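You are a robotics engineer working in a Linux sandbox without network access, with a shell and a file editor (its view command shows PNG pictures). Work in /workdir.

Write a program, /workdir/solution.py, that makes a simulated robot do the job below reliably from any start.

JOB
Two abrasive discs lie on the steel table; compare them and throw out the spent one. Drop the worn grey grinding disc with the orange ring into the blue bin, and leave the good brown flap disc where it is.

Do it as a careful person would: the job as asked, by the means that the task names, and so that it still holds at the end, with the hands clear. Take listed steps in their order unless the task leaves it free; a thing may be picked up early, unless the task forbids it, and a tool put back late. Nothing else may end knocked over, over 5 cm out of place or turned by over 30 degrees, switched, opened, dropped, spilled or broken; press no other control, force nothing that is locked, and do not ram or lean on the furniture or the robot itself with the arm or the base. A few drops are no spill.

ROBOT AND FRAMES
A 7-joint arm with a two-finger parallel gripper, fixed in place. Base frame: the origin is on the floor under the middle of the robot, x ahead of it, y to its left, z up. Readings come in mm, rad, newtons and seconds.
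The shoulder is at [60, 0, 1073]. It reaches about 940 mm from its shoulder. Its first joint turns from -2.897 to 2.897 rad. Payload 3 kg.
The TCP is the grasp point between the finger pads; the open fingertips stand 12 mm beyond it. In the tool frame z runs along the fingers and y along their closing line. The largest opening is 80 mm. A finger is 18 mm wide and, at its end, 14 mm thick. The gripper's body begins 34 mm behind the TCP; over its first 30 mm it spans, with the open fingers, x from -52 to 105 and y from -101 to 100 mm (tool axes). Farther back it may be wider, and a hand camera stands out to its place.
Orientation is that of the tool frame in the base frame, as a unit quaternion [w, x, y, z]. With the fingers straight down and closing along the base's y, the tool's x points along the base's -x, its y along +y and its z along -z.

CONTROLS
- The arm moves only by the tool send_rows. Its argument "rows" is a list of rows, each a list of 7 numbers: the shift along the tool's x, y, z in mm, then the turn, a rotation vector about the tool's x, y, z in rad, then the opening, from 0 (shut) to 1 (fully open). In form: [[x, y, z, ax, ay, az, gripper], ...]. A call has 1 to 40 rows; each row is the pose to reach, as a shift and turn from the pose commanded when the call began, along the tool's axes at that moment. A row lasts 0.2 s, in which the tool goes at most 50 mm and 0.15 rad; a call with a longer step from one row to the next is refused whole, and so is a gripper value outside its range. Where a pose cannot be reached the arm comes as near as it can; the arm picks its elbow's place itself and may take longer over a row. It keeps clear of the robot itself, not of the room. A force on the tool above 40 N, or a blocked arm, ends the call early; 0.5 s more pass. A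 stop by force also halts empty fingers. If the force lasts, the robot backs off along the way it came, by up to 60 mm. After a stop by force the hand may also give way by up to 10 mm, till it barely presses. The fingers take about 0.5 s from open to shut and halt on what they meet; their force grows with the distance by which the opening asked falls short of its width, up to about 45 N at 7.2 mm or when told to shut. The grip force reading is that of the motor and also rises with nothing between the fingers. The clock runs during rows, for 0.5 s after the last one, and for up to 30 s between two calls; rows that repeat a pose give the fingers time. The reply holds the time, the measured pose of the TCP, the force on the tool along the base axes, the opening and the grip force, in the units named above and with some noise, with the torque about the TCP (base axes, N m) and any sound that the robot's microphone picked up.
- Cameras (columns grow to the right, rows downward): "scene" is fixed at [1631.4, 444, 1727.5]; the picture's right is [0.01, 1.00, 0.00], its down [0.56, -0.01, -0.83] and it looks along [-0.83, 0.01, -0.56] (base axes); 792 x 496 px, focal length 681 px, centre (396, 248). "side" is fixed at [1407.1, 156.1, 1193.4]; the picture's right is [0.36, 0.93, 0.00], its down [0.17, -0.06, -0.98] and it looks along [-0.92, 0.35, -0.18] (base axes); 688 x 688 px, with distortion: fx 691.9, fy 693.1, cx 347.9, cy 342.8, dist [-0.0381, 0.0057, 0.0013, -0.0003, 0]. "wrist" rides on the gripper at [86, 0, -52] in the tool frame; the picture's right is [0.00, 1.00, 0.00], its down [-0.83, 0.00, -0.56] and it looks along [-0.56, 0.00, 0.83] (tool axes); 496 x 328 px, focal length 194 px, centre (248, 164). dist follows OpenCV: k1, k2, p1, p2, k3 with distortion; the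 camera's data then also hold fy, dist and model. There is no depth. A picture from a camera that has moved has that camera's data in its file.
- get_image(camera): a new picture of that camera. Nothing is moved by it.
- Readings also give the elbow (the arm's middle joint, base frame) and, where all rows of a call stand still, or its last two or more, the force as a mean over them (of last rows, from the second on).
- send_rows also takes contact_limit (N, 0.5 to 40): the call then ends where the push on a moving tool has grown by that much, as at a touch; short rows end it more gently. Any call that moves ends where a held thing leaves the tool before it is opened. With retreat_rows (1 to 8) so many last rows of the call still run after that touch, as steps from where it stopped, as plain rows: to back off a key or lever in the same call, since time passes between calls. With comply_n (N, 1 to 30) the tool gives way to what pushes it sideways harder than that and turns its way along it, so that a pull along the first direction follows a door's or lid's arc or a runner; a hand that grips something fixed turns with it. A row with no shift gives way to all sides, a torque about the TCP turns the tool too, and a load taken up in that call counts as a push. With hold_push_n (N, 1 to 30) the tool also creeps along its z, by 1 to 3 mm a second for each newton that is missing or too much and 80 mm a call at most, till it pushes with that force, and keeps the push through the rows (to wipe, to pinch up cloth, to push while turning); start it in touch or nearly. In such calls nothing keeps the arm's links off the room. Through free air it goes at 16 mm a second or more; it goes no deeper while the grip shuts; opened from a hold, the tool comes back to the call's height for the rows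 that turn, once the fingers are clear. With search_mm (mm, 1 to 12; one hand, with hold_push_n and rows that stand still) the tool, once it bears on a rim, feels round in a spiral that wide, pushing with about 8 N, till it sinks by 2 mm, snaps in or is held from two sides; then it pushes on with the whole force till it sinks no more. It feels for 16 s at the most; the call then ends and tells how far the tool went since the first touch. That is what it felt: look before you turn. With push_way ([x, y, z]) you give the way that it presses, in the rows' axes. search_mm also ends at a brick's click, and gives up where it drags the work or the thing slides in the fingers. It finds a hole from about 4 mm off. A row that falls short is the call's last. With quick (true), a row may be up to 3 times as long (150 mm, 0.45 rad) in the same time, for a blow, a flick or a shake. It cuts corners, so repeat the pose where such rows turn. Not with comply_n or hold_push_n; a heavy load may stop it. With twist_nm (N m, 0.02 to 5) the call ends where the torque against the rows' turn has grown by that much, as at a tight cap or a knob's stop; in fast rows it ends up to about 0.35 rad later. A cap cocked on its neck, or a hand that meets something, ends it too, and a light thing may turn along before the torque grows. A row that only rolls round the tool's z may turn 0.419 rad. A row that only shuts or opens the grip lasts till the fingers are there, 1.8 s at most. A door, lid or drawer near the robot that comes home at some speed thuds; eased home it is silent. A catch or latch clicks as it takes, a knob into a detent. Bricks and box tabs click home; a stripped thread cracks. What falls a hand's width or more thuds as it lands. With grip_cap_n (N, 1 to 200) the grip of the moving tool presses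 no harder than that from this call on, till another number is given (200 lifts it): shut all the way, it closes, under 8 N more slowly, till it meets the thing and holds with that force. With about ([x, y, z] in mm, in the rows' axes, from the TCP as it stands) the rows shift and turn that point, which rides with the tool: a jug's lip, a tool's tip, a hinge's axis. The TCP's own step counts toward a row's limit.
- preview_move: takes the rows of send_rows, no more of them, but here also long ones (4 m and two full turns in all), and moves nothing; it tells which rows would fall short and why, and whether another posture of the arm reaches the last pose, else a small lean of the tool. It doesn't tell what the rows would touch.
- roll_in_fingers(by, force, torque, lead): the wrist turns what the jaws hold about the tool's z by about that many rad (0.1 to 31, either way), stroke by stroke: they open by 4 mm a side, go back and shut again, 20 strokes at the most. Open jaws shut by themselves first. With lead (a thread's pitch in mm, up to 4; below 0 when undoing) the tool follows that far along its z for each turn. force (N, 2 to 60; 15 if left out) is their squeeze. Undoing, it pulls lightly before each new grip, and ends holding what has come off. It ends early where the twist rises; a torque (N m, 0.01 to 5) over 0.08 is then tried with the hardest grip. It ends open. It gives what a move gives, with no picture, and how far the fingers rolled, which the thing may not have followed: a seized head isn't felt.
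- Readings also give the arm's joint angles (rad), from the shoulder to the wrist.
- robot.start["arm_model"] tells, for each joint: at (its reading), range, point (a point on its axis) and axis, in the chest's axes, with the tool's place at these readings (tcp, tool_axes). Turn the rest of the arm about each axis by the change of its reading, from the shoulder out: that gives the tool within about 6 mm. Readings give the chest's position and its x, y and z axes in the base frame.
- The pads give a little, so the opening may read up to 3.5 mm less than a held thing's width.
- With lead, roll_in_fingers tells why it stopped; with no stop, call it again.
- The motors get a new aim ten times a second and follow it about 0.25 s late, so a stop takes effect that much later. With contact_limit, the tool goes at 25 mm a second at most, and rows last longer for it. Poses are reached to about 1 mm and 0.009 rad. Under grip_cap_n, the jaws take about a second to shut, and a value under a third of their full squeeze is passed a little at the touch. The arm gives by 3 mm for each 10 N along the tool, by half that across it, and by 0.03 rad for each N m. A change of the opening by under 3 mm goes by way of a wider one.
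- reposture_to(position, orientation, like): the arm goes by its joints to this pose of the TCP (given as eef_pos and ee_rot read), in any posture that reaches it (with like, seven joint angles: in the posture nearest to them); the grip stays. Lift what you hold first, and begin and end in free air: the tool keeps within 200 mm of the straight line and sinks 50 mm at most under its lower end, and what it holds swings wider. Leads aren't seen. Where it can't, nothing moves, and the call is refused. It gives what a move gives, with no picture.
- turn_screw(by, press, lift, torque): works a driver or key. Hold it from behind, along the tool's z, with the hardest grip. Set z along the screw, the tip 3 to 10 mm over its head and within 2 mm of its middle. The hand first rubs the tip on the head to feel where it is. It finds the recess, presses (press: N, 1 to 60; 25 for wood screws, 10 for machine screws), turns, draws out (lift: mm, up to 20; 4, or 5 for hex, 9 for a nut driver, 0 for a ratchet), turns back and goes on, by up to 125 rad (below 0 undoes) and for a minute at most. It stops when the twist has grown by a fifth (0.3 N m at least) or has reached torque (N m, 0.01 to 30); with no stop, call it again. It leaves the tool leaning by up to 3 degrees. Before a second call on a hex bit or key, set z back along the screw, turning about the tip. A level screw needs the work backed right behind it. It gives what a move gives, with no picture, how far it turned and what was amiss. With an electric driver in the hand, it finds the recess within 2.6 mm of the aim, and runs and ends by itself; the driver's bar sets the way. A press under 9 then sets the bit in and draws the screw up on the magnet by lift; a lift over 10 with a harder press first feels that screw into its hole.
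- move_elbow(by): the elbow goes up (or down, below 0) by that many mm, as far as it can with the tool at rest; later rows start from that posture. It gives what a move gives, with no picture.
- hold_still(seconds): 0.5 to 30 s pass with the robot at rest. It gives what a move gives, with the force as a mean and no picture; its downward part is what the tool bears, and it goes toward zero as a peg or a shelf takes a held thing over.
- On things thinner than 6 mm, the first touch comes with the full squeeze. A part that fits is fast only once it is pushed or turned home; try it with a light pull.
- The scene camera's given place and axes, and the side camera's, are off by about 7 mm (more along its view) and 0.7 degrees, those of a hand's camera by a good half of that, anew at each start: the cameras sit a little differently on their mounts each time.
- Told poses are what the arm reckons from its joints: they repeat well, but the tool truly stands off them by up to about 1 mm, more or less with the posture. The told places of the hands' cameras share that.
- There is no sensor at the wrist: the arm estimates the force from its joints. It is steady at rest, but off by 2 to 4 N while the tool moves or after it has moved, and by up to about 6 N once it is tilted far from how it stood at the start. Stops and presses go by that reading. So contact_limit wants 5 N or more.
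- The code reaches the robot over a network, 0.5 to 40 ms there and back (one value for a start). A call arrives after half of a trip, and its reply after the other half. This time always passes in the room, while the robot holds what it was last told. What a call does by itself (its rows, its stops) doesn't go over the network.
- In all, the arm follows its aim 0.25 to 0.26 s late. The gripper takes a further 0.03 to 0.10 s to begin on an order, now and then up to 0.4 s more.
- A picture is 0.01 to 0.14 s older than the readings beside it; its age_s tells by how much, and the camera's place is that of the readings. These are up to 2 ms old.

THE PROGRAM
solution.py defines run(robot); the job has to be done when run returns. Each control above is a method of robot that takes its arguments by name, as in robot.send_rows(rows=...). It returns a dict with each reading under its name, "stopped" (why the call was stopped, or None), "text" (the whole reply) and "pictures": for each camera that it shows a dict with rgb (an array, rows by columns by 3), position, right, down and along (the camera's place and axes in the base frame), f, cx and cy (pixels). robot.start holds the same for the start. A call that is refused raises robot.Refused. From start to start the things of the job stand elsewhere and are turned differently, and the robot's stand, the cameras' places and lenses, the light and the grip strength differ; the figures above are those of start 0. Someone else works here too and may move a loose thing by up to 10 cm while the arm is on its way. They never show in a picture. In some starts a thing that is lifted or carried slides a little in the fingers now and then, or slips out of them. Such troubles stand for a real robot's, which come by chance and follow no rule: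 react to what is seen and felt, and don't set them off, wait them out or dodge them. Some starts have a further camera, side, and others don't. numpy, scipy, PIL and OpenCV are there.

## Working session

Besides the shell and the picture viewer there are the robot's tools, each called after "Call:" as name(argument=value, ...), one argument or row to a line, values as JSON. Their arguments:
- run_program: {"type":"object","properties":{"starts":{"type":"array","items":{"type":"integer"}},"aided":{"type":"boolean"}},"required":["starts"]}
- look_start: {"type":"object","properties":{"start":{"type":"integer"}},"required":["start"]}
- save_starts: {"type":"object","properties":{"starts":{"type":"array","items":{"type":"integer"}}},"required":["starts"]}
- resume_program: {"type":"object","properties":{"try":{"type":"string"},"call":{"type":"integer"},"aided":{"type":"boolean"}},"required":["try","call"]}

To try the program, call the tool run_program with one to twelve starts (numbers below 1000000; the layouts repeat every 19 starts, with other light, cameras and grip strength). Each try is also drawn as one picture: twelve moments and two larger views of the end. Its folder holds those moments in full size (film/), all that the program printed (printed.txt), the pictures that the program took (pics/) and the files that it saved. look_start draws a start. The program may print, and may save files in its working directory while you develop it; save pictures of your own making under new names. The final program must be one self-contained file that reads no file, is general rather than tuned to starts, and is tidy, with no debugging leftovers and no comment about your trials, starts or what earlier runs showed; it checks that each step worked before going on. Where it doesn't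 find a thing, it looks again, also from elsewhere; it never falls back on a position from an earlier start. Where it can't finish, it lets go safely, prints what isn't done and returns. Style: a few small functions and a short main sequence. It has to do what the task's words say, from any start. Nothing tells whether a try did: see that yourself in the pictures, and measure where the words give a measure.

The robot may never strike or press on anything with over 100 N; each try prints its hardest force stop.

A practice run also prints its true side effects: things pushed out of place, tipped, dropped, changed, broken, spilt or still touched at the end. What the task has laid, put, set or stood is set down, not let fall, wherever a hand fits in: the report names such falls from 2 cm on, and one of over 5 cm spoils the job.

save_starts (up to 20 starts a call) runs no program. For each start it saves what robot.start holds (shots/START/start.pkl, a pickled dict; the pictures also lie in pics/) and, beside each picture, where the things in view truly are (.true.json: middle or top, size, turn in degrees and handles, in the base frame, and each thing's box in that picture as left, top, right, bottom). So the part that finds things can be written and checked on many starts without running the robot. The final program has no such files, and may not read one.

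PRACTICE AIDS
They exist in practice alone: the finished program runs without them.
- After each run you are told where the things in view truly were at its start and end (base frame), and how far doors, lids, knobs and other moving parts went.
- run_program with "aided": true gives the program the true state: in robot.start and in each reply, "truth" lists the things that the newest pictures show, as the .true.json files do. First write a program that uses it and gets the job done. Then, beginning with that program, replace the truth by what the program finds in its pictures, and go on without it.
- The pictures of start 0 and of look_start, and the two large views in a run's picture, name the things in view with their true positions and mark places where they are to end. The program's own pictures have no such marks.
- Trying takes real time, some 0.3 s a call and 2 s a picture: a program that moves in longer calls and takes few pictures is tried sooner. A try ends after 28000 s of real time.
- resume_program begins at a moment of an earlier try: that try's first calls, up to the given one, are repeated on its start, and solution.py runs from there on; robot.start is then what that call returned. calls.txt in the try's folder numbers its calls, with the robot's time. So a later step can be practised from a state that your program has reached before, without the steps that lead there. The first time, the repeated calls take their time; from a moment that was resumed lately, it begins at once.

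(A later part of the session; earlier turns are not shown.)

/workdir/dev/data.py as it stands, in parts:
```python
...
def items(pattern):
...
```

```bash
cd /workdir; cat solution.py | tail -n +401
```

```text
def overview(arm, direction):
    return look_at(arm, SHOULDER + 610 * unit(direction))


def survey(arm):
    """Look around until the orange ring and the bin have both been seen; return disc and bin."""
    ahead = azimuth(arm.pos - SHOULDER)
    around = (overview(arm, ahead + turn) for turn in (0, -0.5, 0.5, -1, 1))
    fixed = (arm.picture(camera) for camera in arm.robot.start["pictures"] if camera != "wrist")
    disc = box = None
    for pic in chain(around, fixed):
        disc = find_ring(pic, SHOULDER, 1100) if disc is None else disc
        box = box or find_bin(pic)
        if box and disc is not None:
            return disc, box
    raise Setback("the worn disc is not in sight" if box else "the bin is not in sight")


def find_again(arm, near):
    """Middle and normal of the disc after it has got away near a point."""
    near = near + shortfall(radius(near), 650) * outward(near)
    aside = 300 * np.cross(UP, outward(near))
    for point in (near, near + aside, near - aside):
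        found = find_fallen([look_at(arm, point, turn) for turn in (0.7, 0, -0.7)], point)
        if found:
            return found
    return survey(arm)[0], UP


def view_bin(arm, box):
    """Look into the bin from above, again if it is not where it was; return the picture and the bin."""
    for _ in range(4):
        across = toward(unit(box.angle + np.pi / 2), -arm.rot[:, 0])
        across = across if can_face(box.centre, across) else -across
        arm.hover(drawn_in(at_height(box.centre - 20 * across, CARRY_Z + 10)), across)
        pic = arm.picture()
        seen = find_bin(pic)
        if seen and norm(seen.centre - box.centre) < 40:
            return pic, seen
        box = seen or find_bin(arm.picture("scene")) or box._replace(centre=box.centre - 80 * across)
    raise Setback("the bin is not in sight")


# ---------------------------------------------------------------- sliding the disc to the edge

def pinch_side(point, edge):
    """+1 where the point lies to the left of the arm's shortest way to the edge, else -1."""
    return np.copysign(1, (point - SHOULDER) @ edge.along)


def spot_cost(spot, edge, box):
    """How awkward it is to pinch and lift a disc that overhangs the edge at this spot."""
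    side, aside = pinch_side(spot, edge), abs((spot - SHOULDER) @ edge.along)
    swept = [spot + a * edge.inward + b * side * edge.along for a in range(-120, 161, 20) for b in range(-105, 66, 17)]
    return (4 * shortfall(bin_distance(box, np.array(swept)).min(), 35) + 3 * shortfall(770, radius(spot))
            + 0.4 * shortfall(aside, 160) + 3 * shortfall(aside, 110))


def densify(route):
    return np.vstack([np.linspace(a, b, 12) for a, b in zip(route, route[1:])])


def plan_route(disc, edge, box, clutter):
    """A way for the disc's middle to a good spot at the edge, clear of the bin and the other things."""
    def cost(route):
        points = densify(route)
        gaps = np.minimum(bin_distance(box, points), cdist(points, clutter).min(1, initial=999)) - DISC_R
        crowding = shortfall(gaps.min(), min(gaps[0], 20)) + np.maximum(40 - gaps, 0).mean() / 10
        return 0.15 * norm(np.diff(route, axis=0), axis=1).sum() + 10 * crowding + spot_cost(route[-1], edge, box)

    foot = at_height(edge.point + INSET * edge.inward, disc[2])
    shifts = [s for s in range(-200, 201, 10) if s == 0 or edge.extent[0] + 50 < s < edge.extent[1] - 50]
    return min((np.array([disc, disc + early * s * edge.along, foot + s * edge.along])
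                for s in shifts for early in (0, 1)), key=cost)


def plan_press(route, edge, box, clutter):
    """Where on the disc to press, and with which heading: clear of the bin and of what the disc may lie on."""
    def cost(press):
        offset, heading = press
        pos = at_height(route[0] + offset, TABLE_Z + DISC_H + FINGERTIP)
        rot = hand_down(pos, heading)
        if not can_face(pos, heading):
            return np.inf
        hand = HAND @ rot.T
        gap = bin_distance(box, densify(route)[:, None] + offset + hand).min()
        return (10 * shortfall(gap, 25) + 10 * shortfall(pos[2] + hand[:, 2].min(), TABLE_Z + 35)
                + 6 * shortfall(norm(touching - pos, axis=1).min(initial=999), 115)
                + 500 * (not in_reach(pos, rot[:, 2])) + 100 * norm(rot[:2, 2])
                + 1.5 * norm(offset) + 10 * norm(heading - edge.inward))

    touching = clutter[norm(clutter - route[0], axis=1) < DISC_R + 12]
    ways = unit(azimuth(edge.inward) + np.arange(24) * np.pi / 12)
    offsets = [np.zeros(3)] + [length * way for length in (20, 36, 52) for way in ways[::2]]
    return min(((offset, heading) for offset in offsets for heading in ways), key=cost)


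def drag(arm, route, edge, offset, heading):
    """Press the fingertips on the disc and draw it along the route, never pressing beyond the edge.

    Returns where the disc should now lie.
    """
    track = route + offset
    track += np.outer(np.maximum(INSET - (track - edge.point) @ edge.inward, 0), edge.inward)
    press = at_height(track[0], TABLE_Z + DISC_H + FINGERTIP)
    arm.opening = 0.1
    arm.hover(drawn_in(press, 0.3) + 130 * UP, heading)
    arm.move((press + 95 * UP, hand_down(press + 30 * UP, heading)))
    on_disc = arm.feel(press - 6 * UP) and arm.pos[2] < press[2] + 12
    ring = find_ring(arm.picture(), route[0], 70)
    if on_disc and (ring is None or norm(ring - route[0]) < 15):
        arm.move(*[(at_height(point, arm.pos[2]), arm.rot) for point in track[1:]], step=7,
                 hold_push_n=10, push_way=(-arm.rot[2]).tolist())
    disc = arm.pos - offset
    arm.move((arm.pos + 15 * UP, arm.rot), step=8)
    arm.opening = 1.0
    arm.move((drawn_in(arm.pos, 0.3) + 115 * UP, arm.rot))
    return disc


def slide_to_edge(arm, disc, box):
    """Slide the disc until it overhangs the table's edge at a good spot; return disc and edge."""
    pic = overview(arm, azimuth(disc - SHOULDER))
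    edge, box = find_edge(pic, disc), find_bin(pic) or box
    for _ in range(6):
        arm.hover(drawn_in(edge.point + INSET * edge.inward + 200 * UP), edge.inward)
        pic = arm.picture()
        disc = find_disc(pic, disc, 160)
        if disc is None:
            raise Setback("the worn disc is no longer in sight")
        before, edge, box = edge, find_edge(pic, disc), find_bin(pic) or box
        if abs((edge.point - before.point) @ edge.inward) > 20:
            raise Setback("two views disagree about the table's edge")
        clutter = find_clutter(pic, disc, edge)
        route = plan_route(disc, edge, box, clutter)
        miss = route[-1] - disc
        if abs(miss @ edge.inward) < 6 and abs(miss @ edge.along) < 35:
            return check_camera(arm, pic, disc, edge)
        disc = drag(arm, route, edge, *plan_press(route, edge, box, clutter))
        edge = edge._replace(point=edge.point + ((disc - edge.point) @ edge.along) * edge.along)
    raise Setback("the disc would not slide to the edge")


def check_camera(arm, pic, disc, edge):
    """See the disc again after a quarter turn, and put the difference down to the camera's mount."""
    def effect(pic, rot):
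        ray = disc - pic["position"]
        return rot - np.outer(ray / ray[2], rot[2])

    first = effect(pic, arm.rot)
    arm.hover(arm.pos, pinch_side(disc, edge) * edge.along)
    pic = arm.picture()
    again = find_disc(pic, disc, 30)
    if again is None or norm(again - disc) > 22:
        raise Setback("the disc has moved")
    shift = np.linalg.pinv((first - effect(pic, arm.rot))[:2]) @ (again - disc)[:2]
    arm.camera_shift += shift
    return disc + first @ shift, edge._replace(point=edge.point + first @ shift)


# ---------------------------------------------------------------- picking up and dropping

def take_rim(arm, grasp):
    arm.feel(grasp)
    if norm(arm.pos - grasp) > 8:
        raise Setback("the fingers met something on their way to the rim")
    arm.set_grip(0)
    if not arm.holds_disc():
        raise Setback("the fingers missed the disc")


def pinch(arm, disc, edge):
    """Take the overhanging rim with one finger above and one below."""
    inward, side = edge.inward, pinch_side(disc, edge)
    level = tool_frame(inward, -side * edge.along)
    depth = max(GRIP, (disc - edge.point) @ inward + FINGERTIP + 5)
    grasp = at_height(disc - depth * inward, TABLE_Z + DISC_H / 2)
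    ready = grasp - 70 * inward + 110 * UP
    arm.move((at_height(ready, arm.pos[2]), arm.rot))
    posture = [azimuth(grasp - SHOULDER) + 0.4 * side, 0.6, -0.2 * side, 2.2, -2.4 * side, 1.3, 1.4 * side]
    arm.reposture(ready, level, posture)
    seen = find_ring(arm.picture(), disc, 140)
    if seen is not None and norm(seen - disc) > 25:
        raise Setback("the disc has moved")
    arm.opening = 0.55
    arm.move((grasp - 45 * inward + 40 * UP, level), (grasp - 45 * inward, level))
    take_rim(arm, grasp)


def swing_upright(arm, edge):
    """Lift the disc and tip it till it hangs under the hand, bringing it in over the table.

    The fingers veer aside on the way, so that they never come into line with the forearm.
    """
    def stage(inward, up, tip, veer):
        way = unit(azimuth(edge.inward) - side * veer)
        return start + inward * edge.inward + up * UP, tool_frame(way - np.tan(tip) * UP, side * np.cross(way, UP))

    start, side = arm.pos, pinch_side(arm.pos, edge)
    end = at_height(start + 124 * edge.inward, CARRY_Z)
    arm.move(stage(0, 22, 0, 0), step=8)
    arm.move(stage(25, 45, 0.17, 0.1), stage(70, 100, 0.52, 0.35), stage(102, 150, 0.95, 0.5),
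             (end, hand_down(end, side * edge.along)), step=20)


def pick_standing(arm, disc, normal):
    """Lift a disc that stands on its rim by its top."""
    heading = toward(np.cross(normal, UP), outward(disc))
    rot = hand_down(disc + 100 * UP, heading)
    grasp = disc - GRIP * rot[:, 2]
    top = at_height(grasp, CARRY_Z)
    arm.opening = 0.55
    arm.hover(top, heading)
    arm.move((grasp + 50 * UP, rot))
    take_rim(arm, grasp)
    arm.move((top, hand_down(top, heading)), step=20)


def pick_up(arm, disc, normal, box):
    """End with the disc hanging upright under the hand; return the side of its ring along the tool's y, or 0."""
    if not normal[2]:
        pick_standing(arm, disc, normal)
        return 0
    disc, edge = slide_to_edge(arm, disc, box)
    face = -UP if find_ring(arm.picture(), disc, 30) is None else UP
    pinch(arm, disc, edge)
    ring_side = face @ arm.rot[:, 1]
    swing_upright(arm, edge)
    return ring_side


def drop_pose(arm, box, ring_side):
    """Pose over the bin with the disc across it and its lower edge over the middle.

    The disc leans so that it will settle, if possible ring up: its raised hub would knock the offcuts about.
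    """
    def leaning(length, heading):
        for slope in np.arange(0, 1, 0.04):
            lean = max(slope * length @ out, 0.27) * length + slope * (heading @ out) * heading
            rot = tool_frame(lean - UP, -heading)
            z = rot[:, 2]
            pos = at_height(box.centre + (17 - DISC_R * z @ length) * length - GRIP * z, CARRY_Z)
            if in_reach(pos, z):
                break
        return pos, rot

    def cost(pose):
        pos, rot = pose
        ring_down = ring_side * rot[2, 1] < 0
        return 9 * (not in_reach(pos, rot[:, 2])) + 6 * norm(rot[:2, 2]) + ring_down + 0.1 * norm(rot - arm.rot)

    out = outward(box.centre)
    ways = unit(box.angle + np.arange(4) * np.pi / 2)
    return min((leaning(length, heading) for length in ways[::2] for heading in ways[1::2]
                if can_face(box.centre, heading)), key=cost)


def lowest_height(pos, rot, box):
    """TCP height at which the disc is on the bin's floor, or the hand just above the rim."""
    hand = HAND @ rot.T
    over_bin = hand[bin_distance(box, pos + hand) < 20]
    hanging = -GRIP * rot[2, 2] + DISC_R * norm(rot[:2, 1])
    return TABLE_Z + max(hanging + 4, BIN_H + 4 - over_bin[:, 2].min())


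def release(arm):
    """Open the fingers, draw them slowly off the disc and lift the hand."""
    arm.set_grip(1.0)
    arm.follow([(arm.pos - 50 * arm.rot[:, 2], arm.rot)], 6)
    arm.follow([(at_height(arm.pos, max(arm.pos[2], CARRY_Z)), arm.rot)], 20)


def drop_into_bin(arm, box, ring_side):
    """Carry the disc to the bin, lower it inside and let it go."""
    arm.hover(drawn_in(at_height(box.centre, CARRY_Z)), -drop_pose(arm, box, ring_side)[1][:, 0])
    for _ in range(4):
        _, box = view_bin(arm, box)
        pos, rot = drop_pose(arm, box, ring_side)
        arm.hover(pos, -rot[:, 0])
        arm.move((pos, rot))
        seen = find_bin(arm.picture())
        if seen and norm(seen.centre - box.centre) > 25:
            box = seen
            continue
        low = lowest_height(pos, rot, box)
        arm.feel(at_height(pos, low))
        if arm.pos[2] < low + 35 or not arm.holds_disc():
            return release(arm)
        arm.move((pos, rot))
    raise Setback("the disc would not go down into the bin")


def withdraw(arm):
    """Put a held disc back where it was taken, let go and bring the arm into its ordinary posture."""
    if arm.holds_disc():
        arm.follow(arm.trail[::-1], 30)
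    release(arm)
    overview(arm, azimuth(arm.pos - SHOULDER))


def throw_out(arm):
    """Pick the disc up and drop it in, again after each setback, until it is seen in the bin."""
    disc, box = survey(arm)
    normal = UP
    for _ in range(10):
        try:
            ring_side = pick_up(arm, disc, normal, box)
            drop_into_bin(arm, box, ring_side)
            last = arm.pos
        except (Setback, arm.robot.Refused) as setback:
            print(f"Looking again: {setback}.")
            last = arm.pos
            withdraw(arm)
        pic, box = view_bin(arm, box)
        if disc_in_bin(pic, box):
            return
        disc, normal = find_again(arm, last)
        if bin_distance(box, disc) < 0:
            return
    raise Setback("the worn disc kept getting away")


def run(robot):
    try:
        throw_out(Arm(robot))
        print("The worn disc is in the bin.")
    except (Setback, robot.Refused) as setback:
        print(f"Not done, the worn disc was not seen in the bin: {setback}.")
```

Call:
run_program(
  starts=[700013,700014,700015,700016,700017,700018,700019],
  aided=false,
)

```text
start 700013: the program ran to its end; ended at 75 s after 42 calls; force stops 0; side effects: none; picture: runs/024_start700013/film.png
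truly, at the start (base frame, mm): worn grinding disc middle [436.0, 586.0, 805.0], turned 117.0 degrees; offcut bin middle [682.0, 529.0, 862.0], turned 141.0 degrees; four-and-a-half-inch coarse flap disc middle [584.0, 719.0, 803.0], turned -177.0 degrees
truly, at the end (base frame, mm): worn grinding disc middle [666.0, 500.0, 827.0], turned 130.0 degrees; offcut bin middle [682.0, 529.0, 862.0], turned 141.0 degrees; four-and-a-half-inch coarse flap disc middle [584.0, 719.0, 803.0], turned -177.0 degrees; plywood offcut middle [652.0, 476.0, 813.0], turned 154.0 degrees; plywood offcut middle [674.0, 555.0, 813.0], turned 119.0 degrees; plywood offcut middle [728.0, 563.0, 813.0], turned 161.0 degrees; drill spindle middle [876.0, 525.0, 862.0], turned to -0.0 degrees (shut 0.0, open 360.0)
truly, parts that move: drill spindle turns from 0 (shut) to 360 (open) degrees: -0 at the start, -0 to -0 on the way, -0 at the end
The worn disc is in the bin.

start 700014: the program ran to its end; ended at 89 s after 43 calls; force stops 0; side effects: none; picture: runs/024_start700014/film.png
truly, at the start (base frame, mm): worn grinding disc middle [607.0, 576.0, 805.0], turned -29.0 degrees; offcut bin middle [715.0, 448.0, 862.0], turned -44.0 degrees; four-and-a-half-inch coarse flap disc middle [573.0, 771.0, 803.0], turned -135.0 degrees
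truly, at the end (base frame, mm): worn grinding disc middle [704.0, 441.0, 822.0], turned -22.0 degrees; offcut bin middle [715.0, 448.0, 862.0], turned -44.0 degrees; four-and-a-half-inch coarse flap disc middle [573.0, 771.0, 803.0], turned -135.0 degrees; plywood offcut middle [714.0, 393.0, 813.0], turned -98.0 degrees; plywood offcut middle [749.0, 498.0, 813.0], turned -32.0 degrees; drill spindle middle [876.0, 596.0, 862.0], turned to -0.0 degrees (shut 0.0, open 360.0); drill tool head middle [1040.0, 418.0, 890.0], turned -133.0 degrees
truly, parts that move: drill spindle turns from 0 (shut) to 360 (open) degrees: -0 at the start, -0 to -0 on the way, -0 at the end; drill head speed dial turns from -45 (shut) to 45 (open) degrees: -45 at the start, -45 to -45 on the way, -45 at the end; drill head rocker switch turns from -12 (shut) to 12 (open) degrees: -12 at the start, -12 to -12 on the way, -12 at the end
The worn disc is in the bin.

start 700015: the program ran to its end; ended at 78 s after 42 calls; force stops 0; side effects: none; picture: runs/024_start700015/film.png
truly, at the start (base frame, mm): worn grinding disc middle [467.0, 636.0, 805.0], turned 155.0 degrees; offcut bin middle [655.0, 410.0, 862.0], turned 73.0 degrees; four-and-a-half-inch coarse flap disc middle [675.0, 677.0, 803.0], turned 139.0 degrees; plywood offcut middle [594.0, 418.0, 813.0], turned 85.0 degrees; plywood offcut middle [660.0, 429.0, 813.0], turned 48.0 degrees; plywood offcut middle [703.0, 380.0, 813.0], turned 93.0 degrees
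truly, at the end (base frame, mm): worn grinding disc middle [621.0, 419.0, 827.0], turned 94.0 degrees; offcut bin middle [655.0, 410.0, 862.0], turned 73.0 degrees; four-and-a-half-inch coarse flap disc middle [675.0, 677.0, 803.0], turned 139.0 degrees; plywood offcut middle [664.0, 428.0, 813.0], turned 49.0 degrees; plywood offcut middle [703.0, 380.0, 813.0], turned 93.0 degrees; drill spindle middle [841.0, 560.0, 862.0], turned to -0.0 degrees (shut 0.0, open 360.0); drill tool head middle [1005.0, 382.0, 890.0], turned -133.0 degrees; drill head speed dial middle [1065.0, 316.0, 936.0], turned to -45.0 degrees (shut -45.0, open 45.0)
truly, parts that move: drill spindle turns from 0 (shut) to 360 (open) degrees: -0 at the start, -0 to -0 on the way, -0 at the end; drill head speed dial turns from -45 (shut) to 45 (open) degrees: -45 at the start, -45 to -45 on the way, -45 at the end
The worn disc is in the bin.

start 700016: the program ran to its end; ended at 78 s after 42 calls; force stops 0; side effects: none; picture: runs/024_start700016/film.png
truly, at the start (base frame, mm): worn grinding disc middle [373.0, 652.0, 805.0], turned -120.0 degrees; offcut bin middle [601.0, 506.0, 862.0], turned -124.0 degrees; four-and-a-half-inch coarse flap disc middle [849.0, 725.0, 803.0], turned -107.0 degrees
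truly, at the end (base frame, mm): worn grinding disc middle [587.0, 525.0, 827.0], turned 169.0 degrees; offcut bin middle [601.0, 506.0, 862.0], turned -124.0 degrees; four-and-a-half-inch coarse flap disc middle [849.0, 725.0, 803.0], turned -107.0 degrees; plywood offcut middle [592.0, 492.0, 813.0], turned -156.0 degrees; plywood offcut middle [656.0, 481.0, 813.0], turned -112.0 degrees; drill spindle middle [912.0, 560.0, 862.0], turned to -0.0 degrees (shut 0.0, open 360.0)
truly, parts that move: drill spindle turns from 0 (shut) to 360 (open) degrees: -0 at the start, -0 to -0 on the way, -0 at the end
The worn disc is in the bin.

start 700017: the program ran to its end; ended at 103 s after 56 calls; force stops 0; side effects: none; picture: runs/024_start700017/film.png
truly, at the start (base frame, mm): worn grinding disc middle [353.0, 733.0, 805.0], turned 15.0 degrees; offcut bin middle [788.0, 335.0, 862.0], turned -107.0 degrees; four-and-a-half-inch coarse flap disc middle [715.0, 680.0, 803.0], turned -91.0 degrees
truly, at the end (base frame, mm): worn grinding disc middle [748.0, 348.0, 827.0], turned -46.0 degrees; offcut bin middle [788.0, 335.0, 862.0], turned -107.0 degrees; four-and-a-half-inch coarse flap disc middle [715.0, 680.0, 803.0], turned -91.0 degrees; plywood offcut middle [749.0, 315.0, 813.0], turned -153.0 degrees; plywood offcut middle [736.0, 368.0, 813.0], turned -87.0 degrees; plywood offcut middle [848.0, 327.0, 813.0], turned -95.0 degrees; drill spindle middle [911.0, 560.0, 862.0], turned to -0.0 degrees (shut 0.0, open 360.0); drill head speed dial middle [1135.0, 316.0, 936.0], turned to -45.0 degrees (shut -45.0, open 45.0); drill tool head middle [1075.0, 383.0, 890.0], turned -133.0 degrees; drill head rocker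 switch middle [1170.0, 348.0, 930.0], turned to -12.0 degrees (shut -12.0, open 12.0)
truly, parts that move: drill spindle turns from 0 (shut) to 360 (open) degrees: -0 at the start, -0 to -0 on the way, -0 at the end; drill head speed dial turns from -45 (shut) to 45 (open) degrees: -45 at the start, -45 to -45 on the way, -45 at the end; drill head rocker switch turns from -12 (shut) to 12 (open) degrees: -12 at the start, -12 to -12 on the way, -12 at the end; pack one catch turns from 0 (shut) to 9 (open) degrees: -0 at the start, -0 to -0 on the way, -0 at the end
Looking again: a move fell short.
The worn disc is in the bin.

start 700018: the program ran to its end; ended at 102 s after 48 calls; force stops 0; side effects: none; picture: runs/024_start700018/film.png
truly, at the start (base frame, mm): worn grinding disc middle [352.0, 774.0, 805.0], turned 137.0 degrees; offcut bin middle [678.0, 329.0, 862.0], turned 101.0 degrees; four-and-a-half-inch coarse flap disc middle [534.0, 746.0, 803.0], turned -51.0 degrees
truly, at the end (base frame, mm): worn grinding disc middle [649.0, 319.0, 827.0], turned 112.0 degrees; offcut bin middle [678.0, 329.0, 862.0], turned 101.0 degrees; four-and-a-half-inch coarse flap disc middle [534.0, 746.0, 803.0], turned -51.0 degrees; plywood offcut middle [676.0, 352.0, 813.0], turned 77.0 degrees; plywood offcut middle [735.0, 324.0, 813.0], turned 121.0 degrees; drill spindle middle [841.0, 560.0, 862.0], turned to -0.0 degrees (shut 0.0, open 360.0); drill head speed dial middle [1065.0, 316.0, 936.0], turned to -45.0 degrees (shut -45.0, open 45.0); drill tool head middle [1005.0, 382.0, 890.0], turned -133.0 degrees
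truly, parts that move: drill spindle turns from 0 (shut) to 360 (open) degrees: -0 at the start, -0 to -0 on the way, -0 at the end; drill head speed dial turns from -45 (shut) to 45 (open) degrees: -45 at the start, -45 to -45 on the way, -45 at the end
The worn disc is in the bin.

start 700019: the program ran to its end; ended at 111 s after 61 calls; force stops 0; side effects: none; picture: runs/024_start700019/film.png
truly, at the start (base frame, mm): worn grinding disc middle [295.0, 646.0, 805.0], turned 143.0 degrees; offcut bin middle [708.0, 468.0, 862.0], turned 55.0 degrees; four-and-a-half-inch coarse flap disc middle [573.0, 661.0, 803.0], turned 51.0 degrees
truly, at the end (base frame, mm): worn grinding disc middle [685.0, 486.0, 827.0], turned 157.0 degrees; offcut bin middle [708.0, 468.0, 862.0], turned 55.0 degrees; four-and-a-half-inch coarse flap disc middle [573.0, 661.0, 803.0], turned 51.0 degrees; plywood offcut middle [737.0, 477.0, 813.0], turned 30.0 degrees; plywood offcut middle [746.0, 424.0, 813.0], turned 74.0 degrees; drill spindle middle [911.0, 490.0, 862.0], turned to -0.0 degrees (shut 0.0, open 360.0)
truly, parts that move: drill spindle turns from 0 (shut) to 360 (open) degrees: -0 at the start, -0 to -0 on the way, -0 at the end
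Looking again: the disc slipped out of the fingers.
The worn disc is in the bin.
```

```bash
cd /workdir; for s in 700014 700017; do echo == $s; ls runs/024_start$s runs/024_start$s/pics | head -80; done; cat runs/024_start700017/calls.txt | cut -c1-220
```

```text
== 700014
runs/024_start700014:
calls.txt
film
film.png
pics
printed.txt
solution.py

runs/024_start700014/pics:
000_scene.json
000_scene.png
000_side.json
000_side.png
000_wrist.json
000_wrist.png
002_wrist.json
002_wrist.png
004_wrist.json
004_wrist.png
007_wrist.json
007_wrist.png
014_wrist.json
014_wrist.png
022_wrist.json
022_wrist.png
024_wrist.json
024_wrist.png
025_wrist.json
025_wrist.png
029_wrist.json
029_wrist.png
041_wrist.json
041_wrist.png
045_wrist.json
045_wrist.png
056_wrist.json
056_wrist.png
== 700017
runs/024_start700017:
calls.txt
film
film.png
pics
printed.txt
solution.py

runs/024_start700017/pics:
000_scene.json
000_scene.png
000_side.json
000_side.png
000_wrist.json
000_wrist.png
002_wrist.json
002_wrist.png
004_wrist.json
004_wrist.png
007_wrist.json
007_wrist.png
013_wrist.json
013_wrist.png
022_wrist.json
022_wrist.png
025_wrist.json
025_wrist.png
027_wrist.json
027_wrist.png
029_wrist.json
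029_wrist.png
032_wrist.json
032_wrist.png
034_wrist.json
034_wrist.png
037_wrist.json
037_wrist.png
039_wrist.json
039_wrist.png
040_wrist.json
040_wrist.png
044_wrist.json
044_wrist.png
057_wrist.json
057_wrist.png
060_wrist.json
060_wrist.png
071_wrist.json
071_wrist.png
1 2.4 s reposture_to
2 2.4 s get_image
3 4.7 s reposture_to
4 4.7 s get_image
5 8.1 s send_rows
6 8.1 s get_image
7 10.5 s send_rows
8 11.8 s send_rows
9 16.8 s send_rows
10 19.5 s send_rows
11 19.5 s get_image
12 22.6 s send_rows
13 23.8 s send_rows
14 25.3 s send_rows
15 27.8 s send_rows
16 30.6 s send_rows
17 32.7 s reposture_to
18 32.7 s get_image
19 38.0 s send_rows
20 38.0 s get_image
21 40.2 s reposture_to
22 40.2 s get_image
23 42.1 s reposture_to
24 42.1 s get_image
25 44.0 s reposture_to
26 44.0 s get_image
27 47.8 s reposture_to
28 47.9 s get_image
29 51.1 s send_rows
30 51.2 s get_image
31 55.9 s send_rows
32 56.0 s get_image
33 56.0 s get_image
34 57.6 s send_rows
35 61.4 s reposture_to
36 61.4 s get_image
37 63.1 s send_rows
38 65.3 s send_rows
39 68.0 s send_rows
40 69.3 s send_rows
41 70.7 s send_rows
42 75.8 s send_rows
43 81.0 s send_rows
44 82.1 s send_rows
45 82.1 s get_image
46 83.4 s send_rows
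47 84.8 s send_rows
48 84.8 s get_image
49 91.5 s send_rows
50 92.2 s send_rows
51 94.9 s send_rows
52 96.9 s send_rows
53 99.4 s send_rows
54 101.1 s send_rows
55 102.7 s send_rows
56 102.7 s get_image
```

View /workdir/runs/024_start700014/film.png

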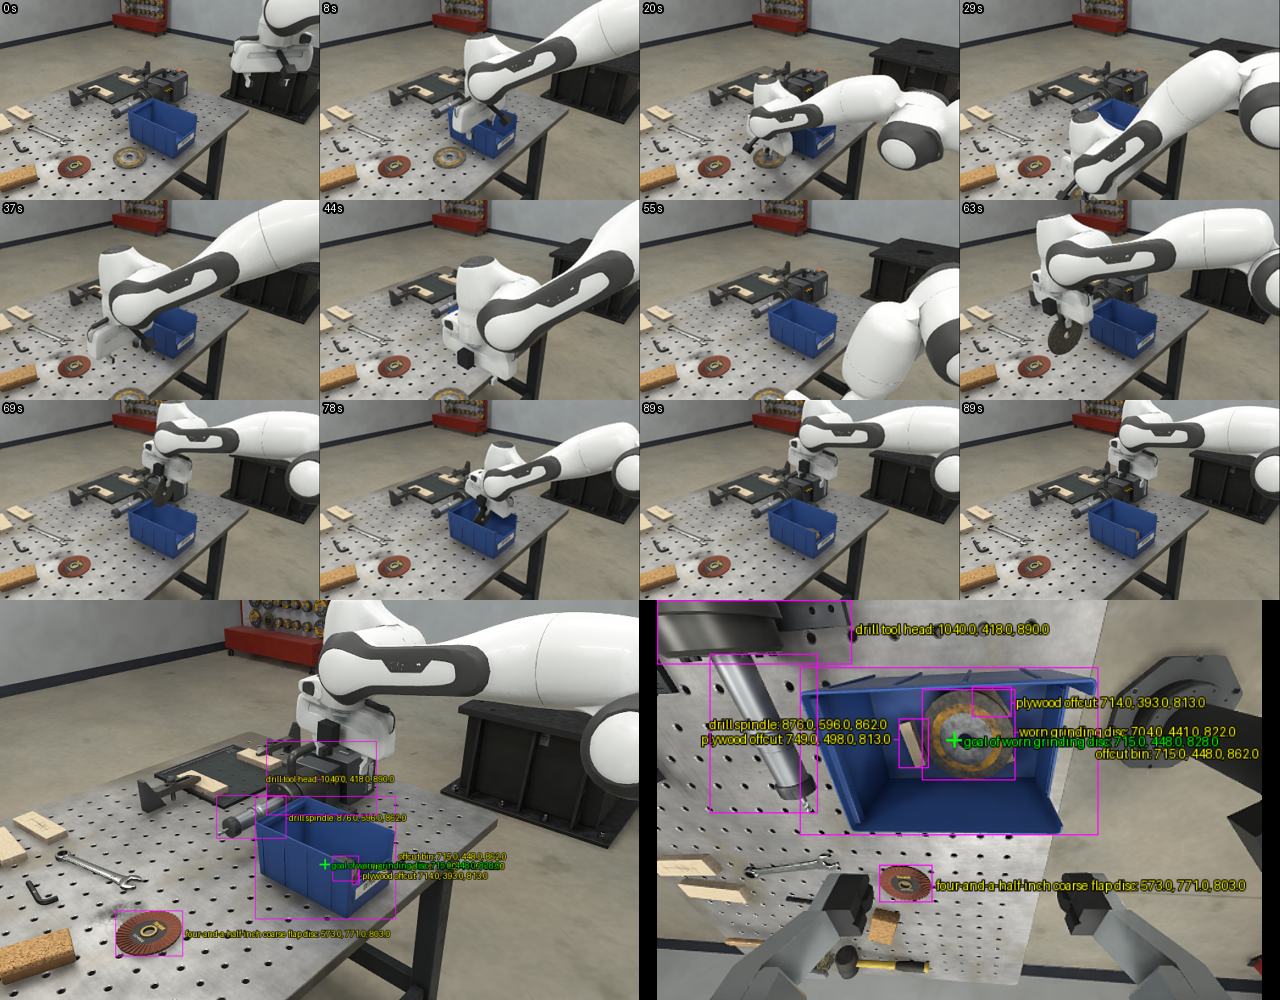

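View /workdir/runs/024_start700017/film.png

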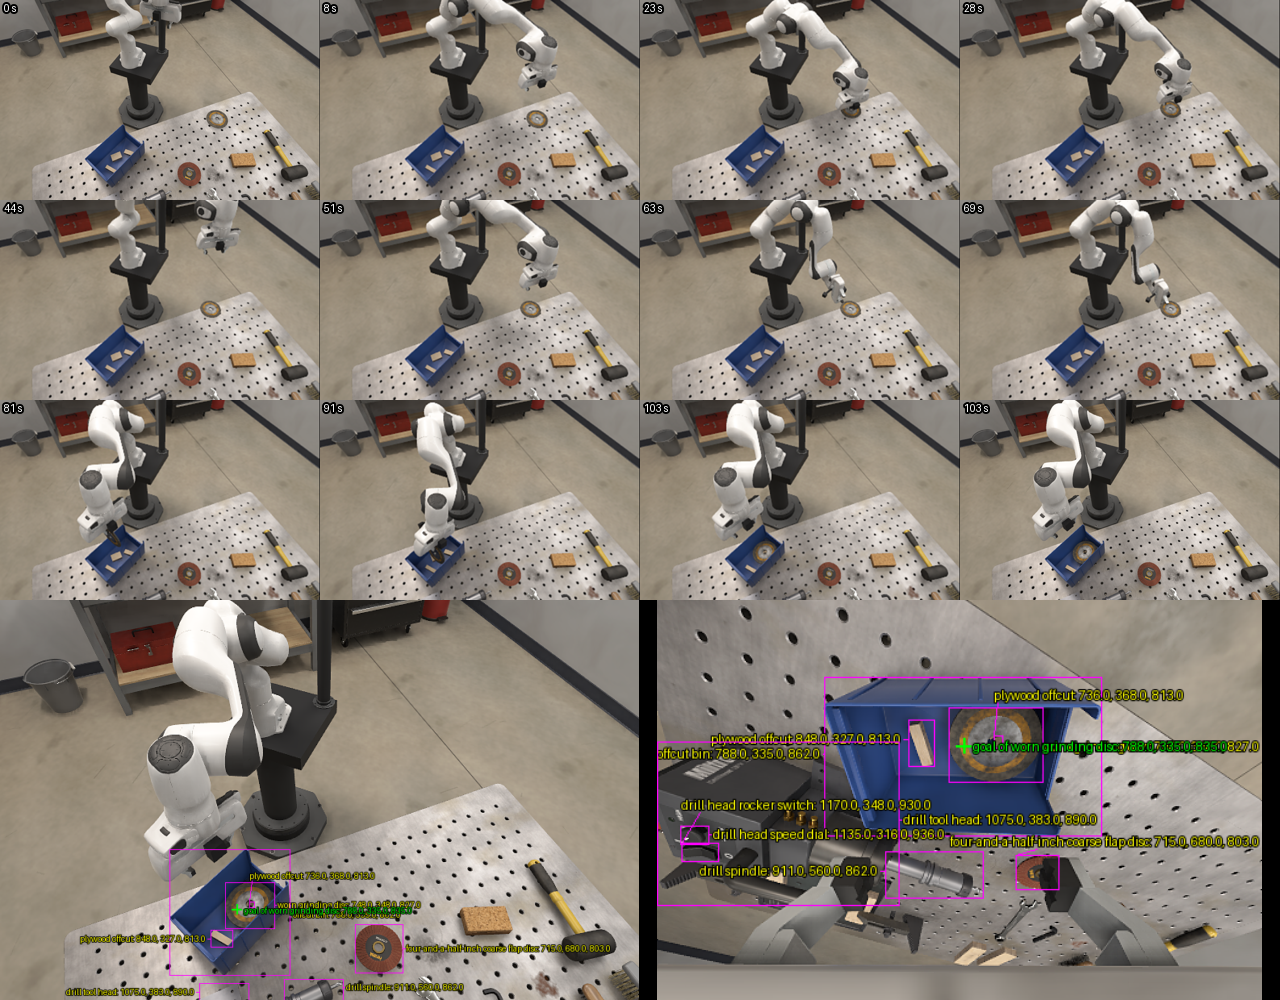

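```bash
cd /workdir; cat dev/mk.sh; python - <<'E'
import numpy as np, cv2
def loc(b,a,p,t):
    c,s=np.cos(np.radians(a)),np.sin(np.radians(a)); d=np.subtract(p,b)
    return np.array([c*d[0]+s*d[1],-s*d[0]+c*d[1]]),(t-a+90)%180-90
base=[loc((655,410),73,p,t) for p,t in [((594,418),85),((660,429),48),((703,380),93)]]
ends={700013:((682,529),141,[((652,476),154),((674,555),119),((728,563),161)]),
700014:((715,448),-44,[((714,393),-98),((749,498),-32)]),
700015:((655,410),73,[((664,428),49),((703,380),93)]),
700016:((601,506),-124,[((592,492),-156),((656,481),-112)]),
700017:((788,335),-107,[((749,315),-153),((736,368),-87),((848,327),-95)]),
700018:((678,329),101,[((676,352),77),((735,324),121)]),
700019:((708,468),55,[((737,477),30),((746,424),74)])}
for k,(b,a,os_) in ends.items():
    out=[]
    for p,t in os_:
        q,r=loc(b,a,p,t)
        i=int(np.argmin([np.linalg.norm(q-x[0]) for x in base]))
        out.append(f"#{i}: {np.linalg.norm(q-base[i][0]):.0f} mm {abs(r-base[i][1]):.0f} deg")
    print(k,out)
ims=[cv2.resize(cv2.imread(f'runs/024_start700014/pics/{n}_wrist.png')[20:220,110:410],None,fx=2.4,fy=2.4,interpolation=cv2.INTER_CUBIC) for n in ('004','056')]
cv2.imwrite('/tmp/c14.png',np.hstack(ims))
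E
```

```text
#!/bin/bash
# usage: mk.sh [FORCE range]
cd /workdir; (cat dev/main.py; sed "s/__FORCE__/${1:-None}/" dev/wrap.py) > solution.py; python3 -m pyflakes dev/main.py 2>/dev/null; python3 -c "import ast;ast.parse(open('solution.py').read())"
700013 ['#0: 1 mm 1 deg', '#1: 16 mm 3 deg', '#2: 1 mm 0 deg']
700014 ['#1: 45 mm 29 deg', '#0: 1 mm 0 deg']
700015 ['#1: 4 mm 1 deg', '#2: 0 mm 0 deg']
700016 ['#1: 3 mm 7 deg', '#0: 1 mm 0 deg']
700017 ['#1: 34 mm 21 deg', '#2: 5 mm 0 deg', '#0: 1 mm 0 deg']
700018 ['#1: 5 mm 1 deg', '#2: 1 mm 0 deg']
700019 ['#1: 20 mm 0 deg', '#2: 2 mm 1 deg']
```

View /tmp/c14.png

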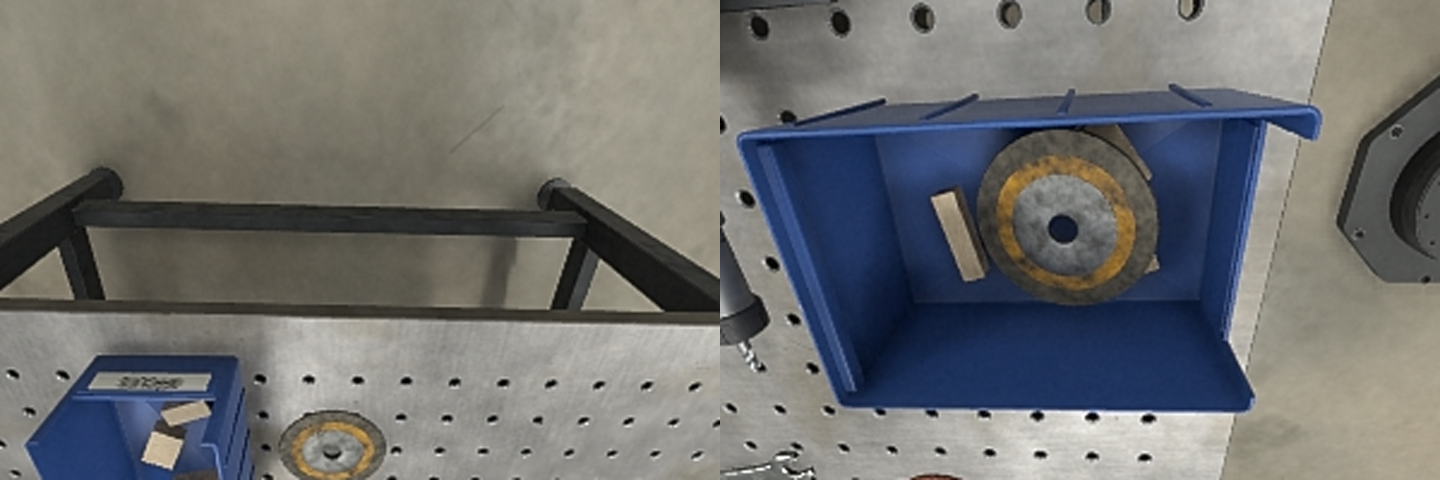

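```bash
cd /workdir; cp solution.py /tmp/final_solution.py; cat > solution.py <<'E'
import numpy as np
def run(robot):
    for k in ("time_s", "eef_pos", "force", "grip_width", "stopped"):
        print(k, robot.start.get(k))
    print(robot.start.get("text"))
E
```

```text
(no output)
```

Call:
resume_program(
  try="024_start700017",
  call=12,
)

```text
start 700017: the program ran to its end; ended at 23 s after 0 calls; force stops 0; side effects: worn disc is still touched; picture: runs/025_start700017/film.png
truly, at the start (base frame, mm): worn grinding disc middle [353.0, 733.0, 805.0], turned 15.0 degrees; offcut bin middle [788.0, 335.0, 862.0], turned -107.0 degrees; four-and-a-half-inch coarse flap disc middle [715.0, 680.0, 803.0], turned -91.0 degrees
truly, at the end (base frame, mm): worn grinding disc middle [302.0, 683.0, 805.0], turned 15.0 degrees; offcut bin middle [788.0, 335.0, 862.0], turned -107.0 degrees; four-and-a-half-inch coarse flap disc middle [715.0, 680.0, 803.0], turned -91.0 degrees; sanding block middle [551.0, 905.0, 815.0], turned -65.0 degrees
time_s 22.6
eef_pos [299.1, 675.3, 822.4]
force [5.3, 6.6, 9.9]
grip_width 7.8
stopped None
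time_s: 22.6
eef_pos: [299.1, 675.3, 822.4]
ee_rot: [0.005, -0.382, 0.924, 0.002]
force: [5.3, 6.6, 9.9]
moment: [-0.16, 0.08, 0.05]
grip_width: 7.8
finger_force: 0.0
joint angles: [1.164, 0.826, 0.082, 1.489, -0.089, 0.82, 0.497]
elbow: [168.0, 267.0, 1227.1]
joints allow a turn about the tool's z of: [1.92, -4.538]
chest position: [0.1, -0.1, 1072.9]
chest axes: [[1.0, 0.0, 0.0], [0.0, 1.0, 0.0002], [0.0, -0.0002, 1.0]]
```

Call:
resume_program(
  try="024_start700017",
  call=13,
)

```text
start 700017: the program ran to its end; ended at 24 s after 0 calls; force stops 0; side effects: none; picture: runs/026_start700017/film.png
truly, at the start (base frame, mm): worn grinding disc middle [353.0, 733.0, 805.0], turned 15.0 degrees; offcut bin middle [788.0, 335.0, 862.0], turned -107.0 degrees; four-and-a-half-inch coarse flap disc middle [715.0, 680.0, 803.0], turned -91.0 degrees
truly, at the end (base frame, mm): worn grinding disc middle [300.0, 680.0, 805.0], turned 15.0 degrees; offcut bin middle [788.0, 335.0, 862.0], turned -107.0 degrees; four-and-a-half-inch coarse flap disc middle [715.0, 680.0, 803.0], turned -91.0 degrees; sanding block middle [551.0, 905.0, 815.0], turned -65.0 degrees
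time_s 23.8
eef_pos [296.4, 672.1, 827.4]
force [0.4, 2.9, -4.5]
grip_width 7.8
stopped None
time_s: 23.8
eef_pos: [296.4, 672.1, 827.4]
ee_rot: [0.0, -0.381, 0.925, -0.001]
force: [0.4, 2.9, -4.5]
moment: [-0.33, 0.04, 0.0]
grip_width: 7.8
finger_force: 0.0
joint angles: [1.162, 0.808, 0.086, 1.503, -0.087, 0.834, 0.499]
elbow: [167.0, 265.0, 1232.1]
joints allow a turn about the tool's z of: [1.92, -4.538]
chest position: [0.1, 0.1, 1072.9]
chest axes: [[1.0, 0.0, 0.0], [0.0, 1.0, 0.0], [0.0, 0.0, 1.0]]
```

```bash
cd /workdir; cp /tmp/final_solution.py solution.py; cmp solution.py dev/main.py && cmp solution.py runs/024_start700017/solution.py && echo restored
```

```text
restored
```

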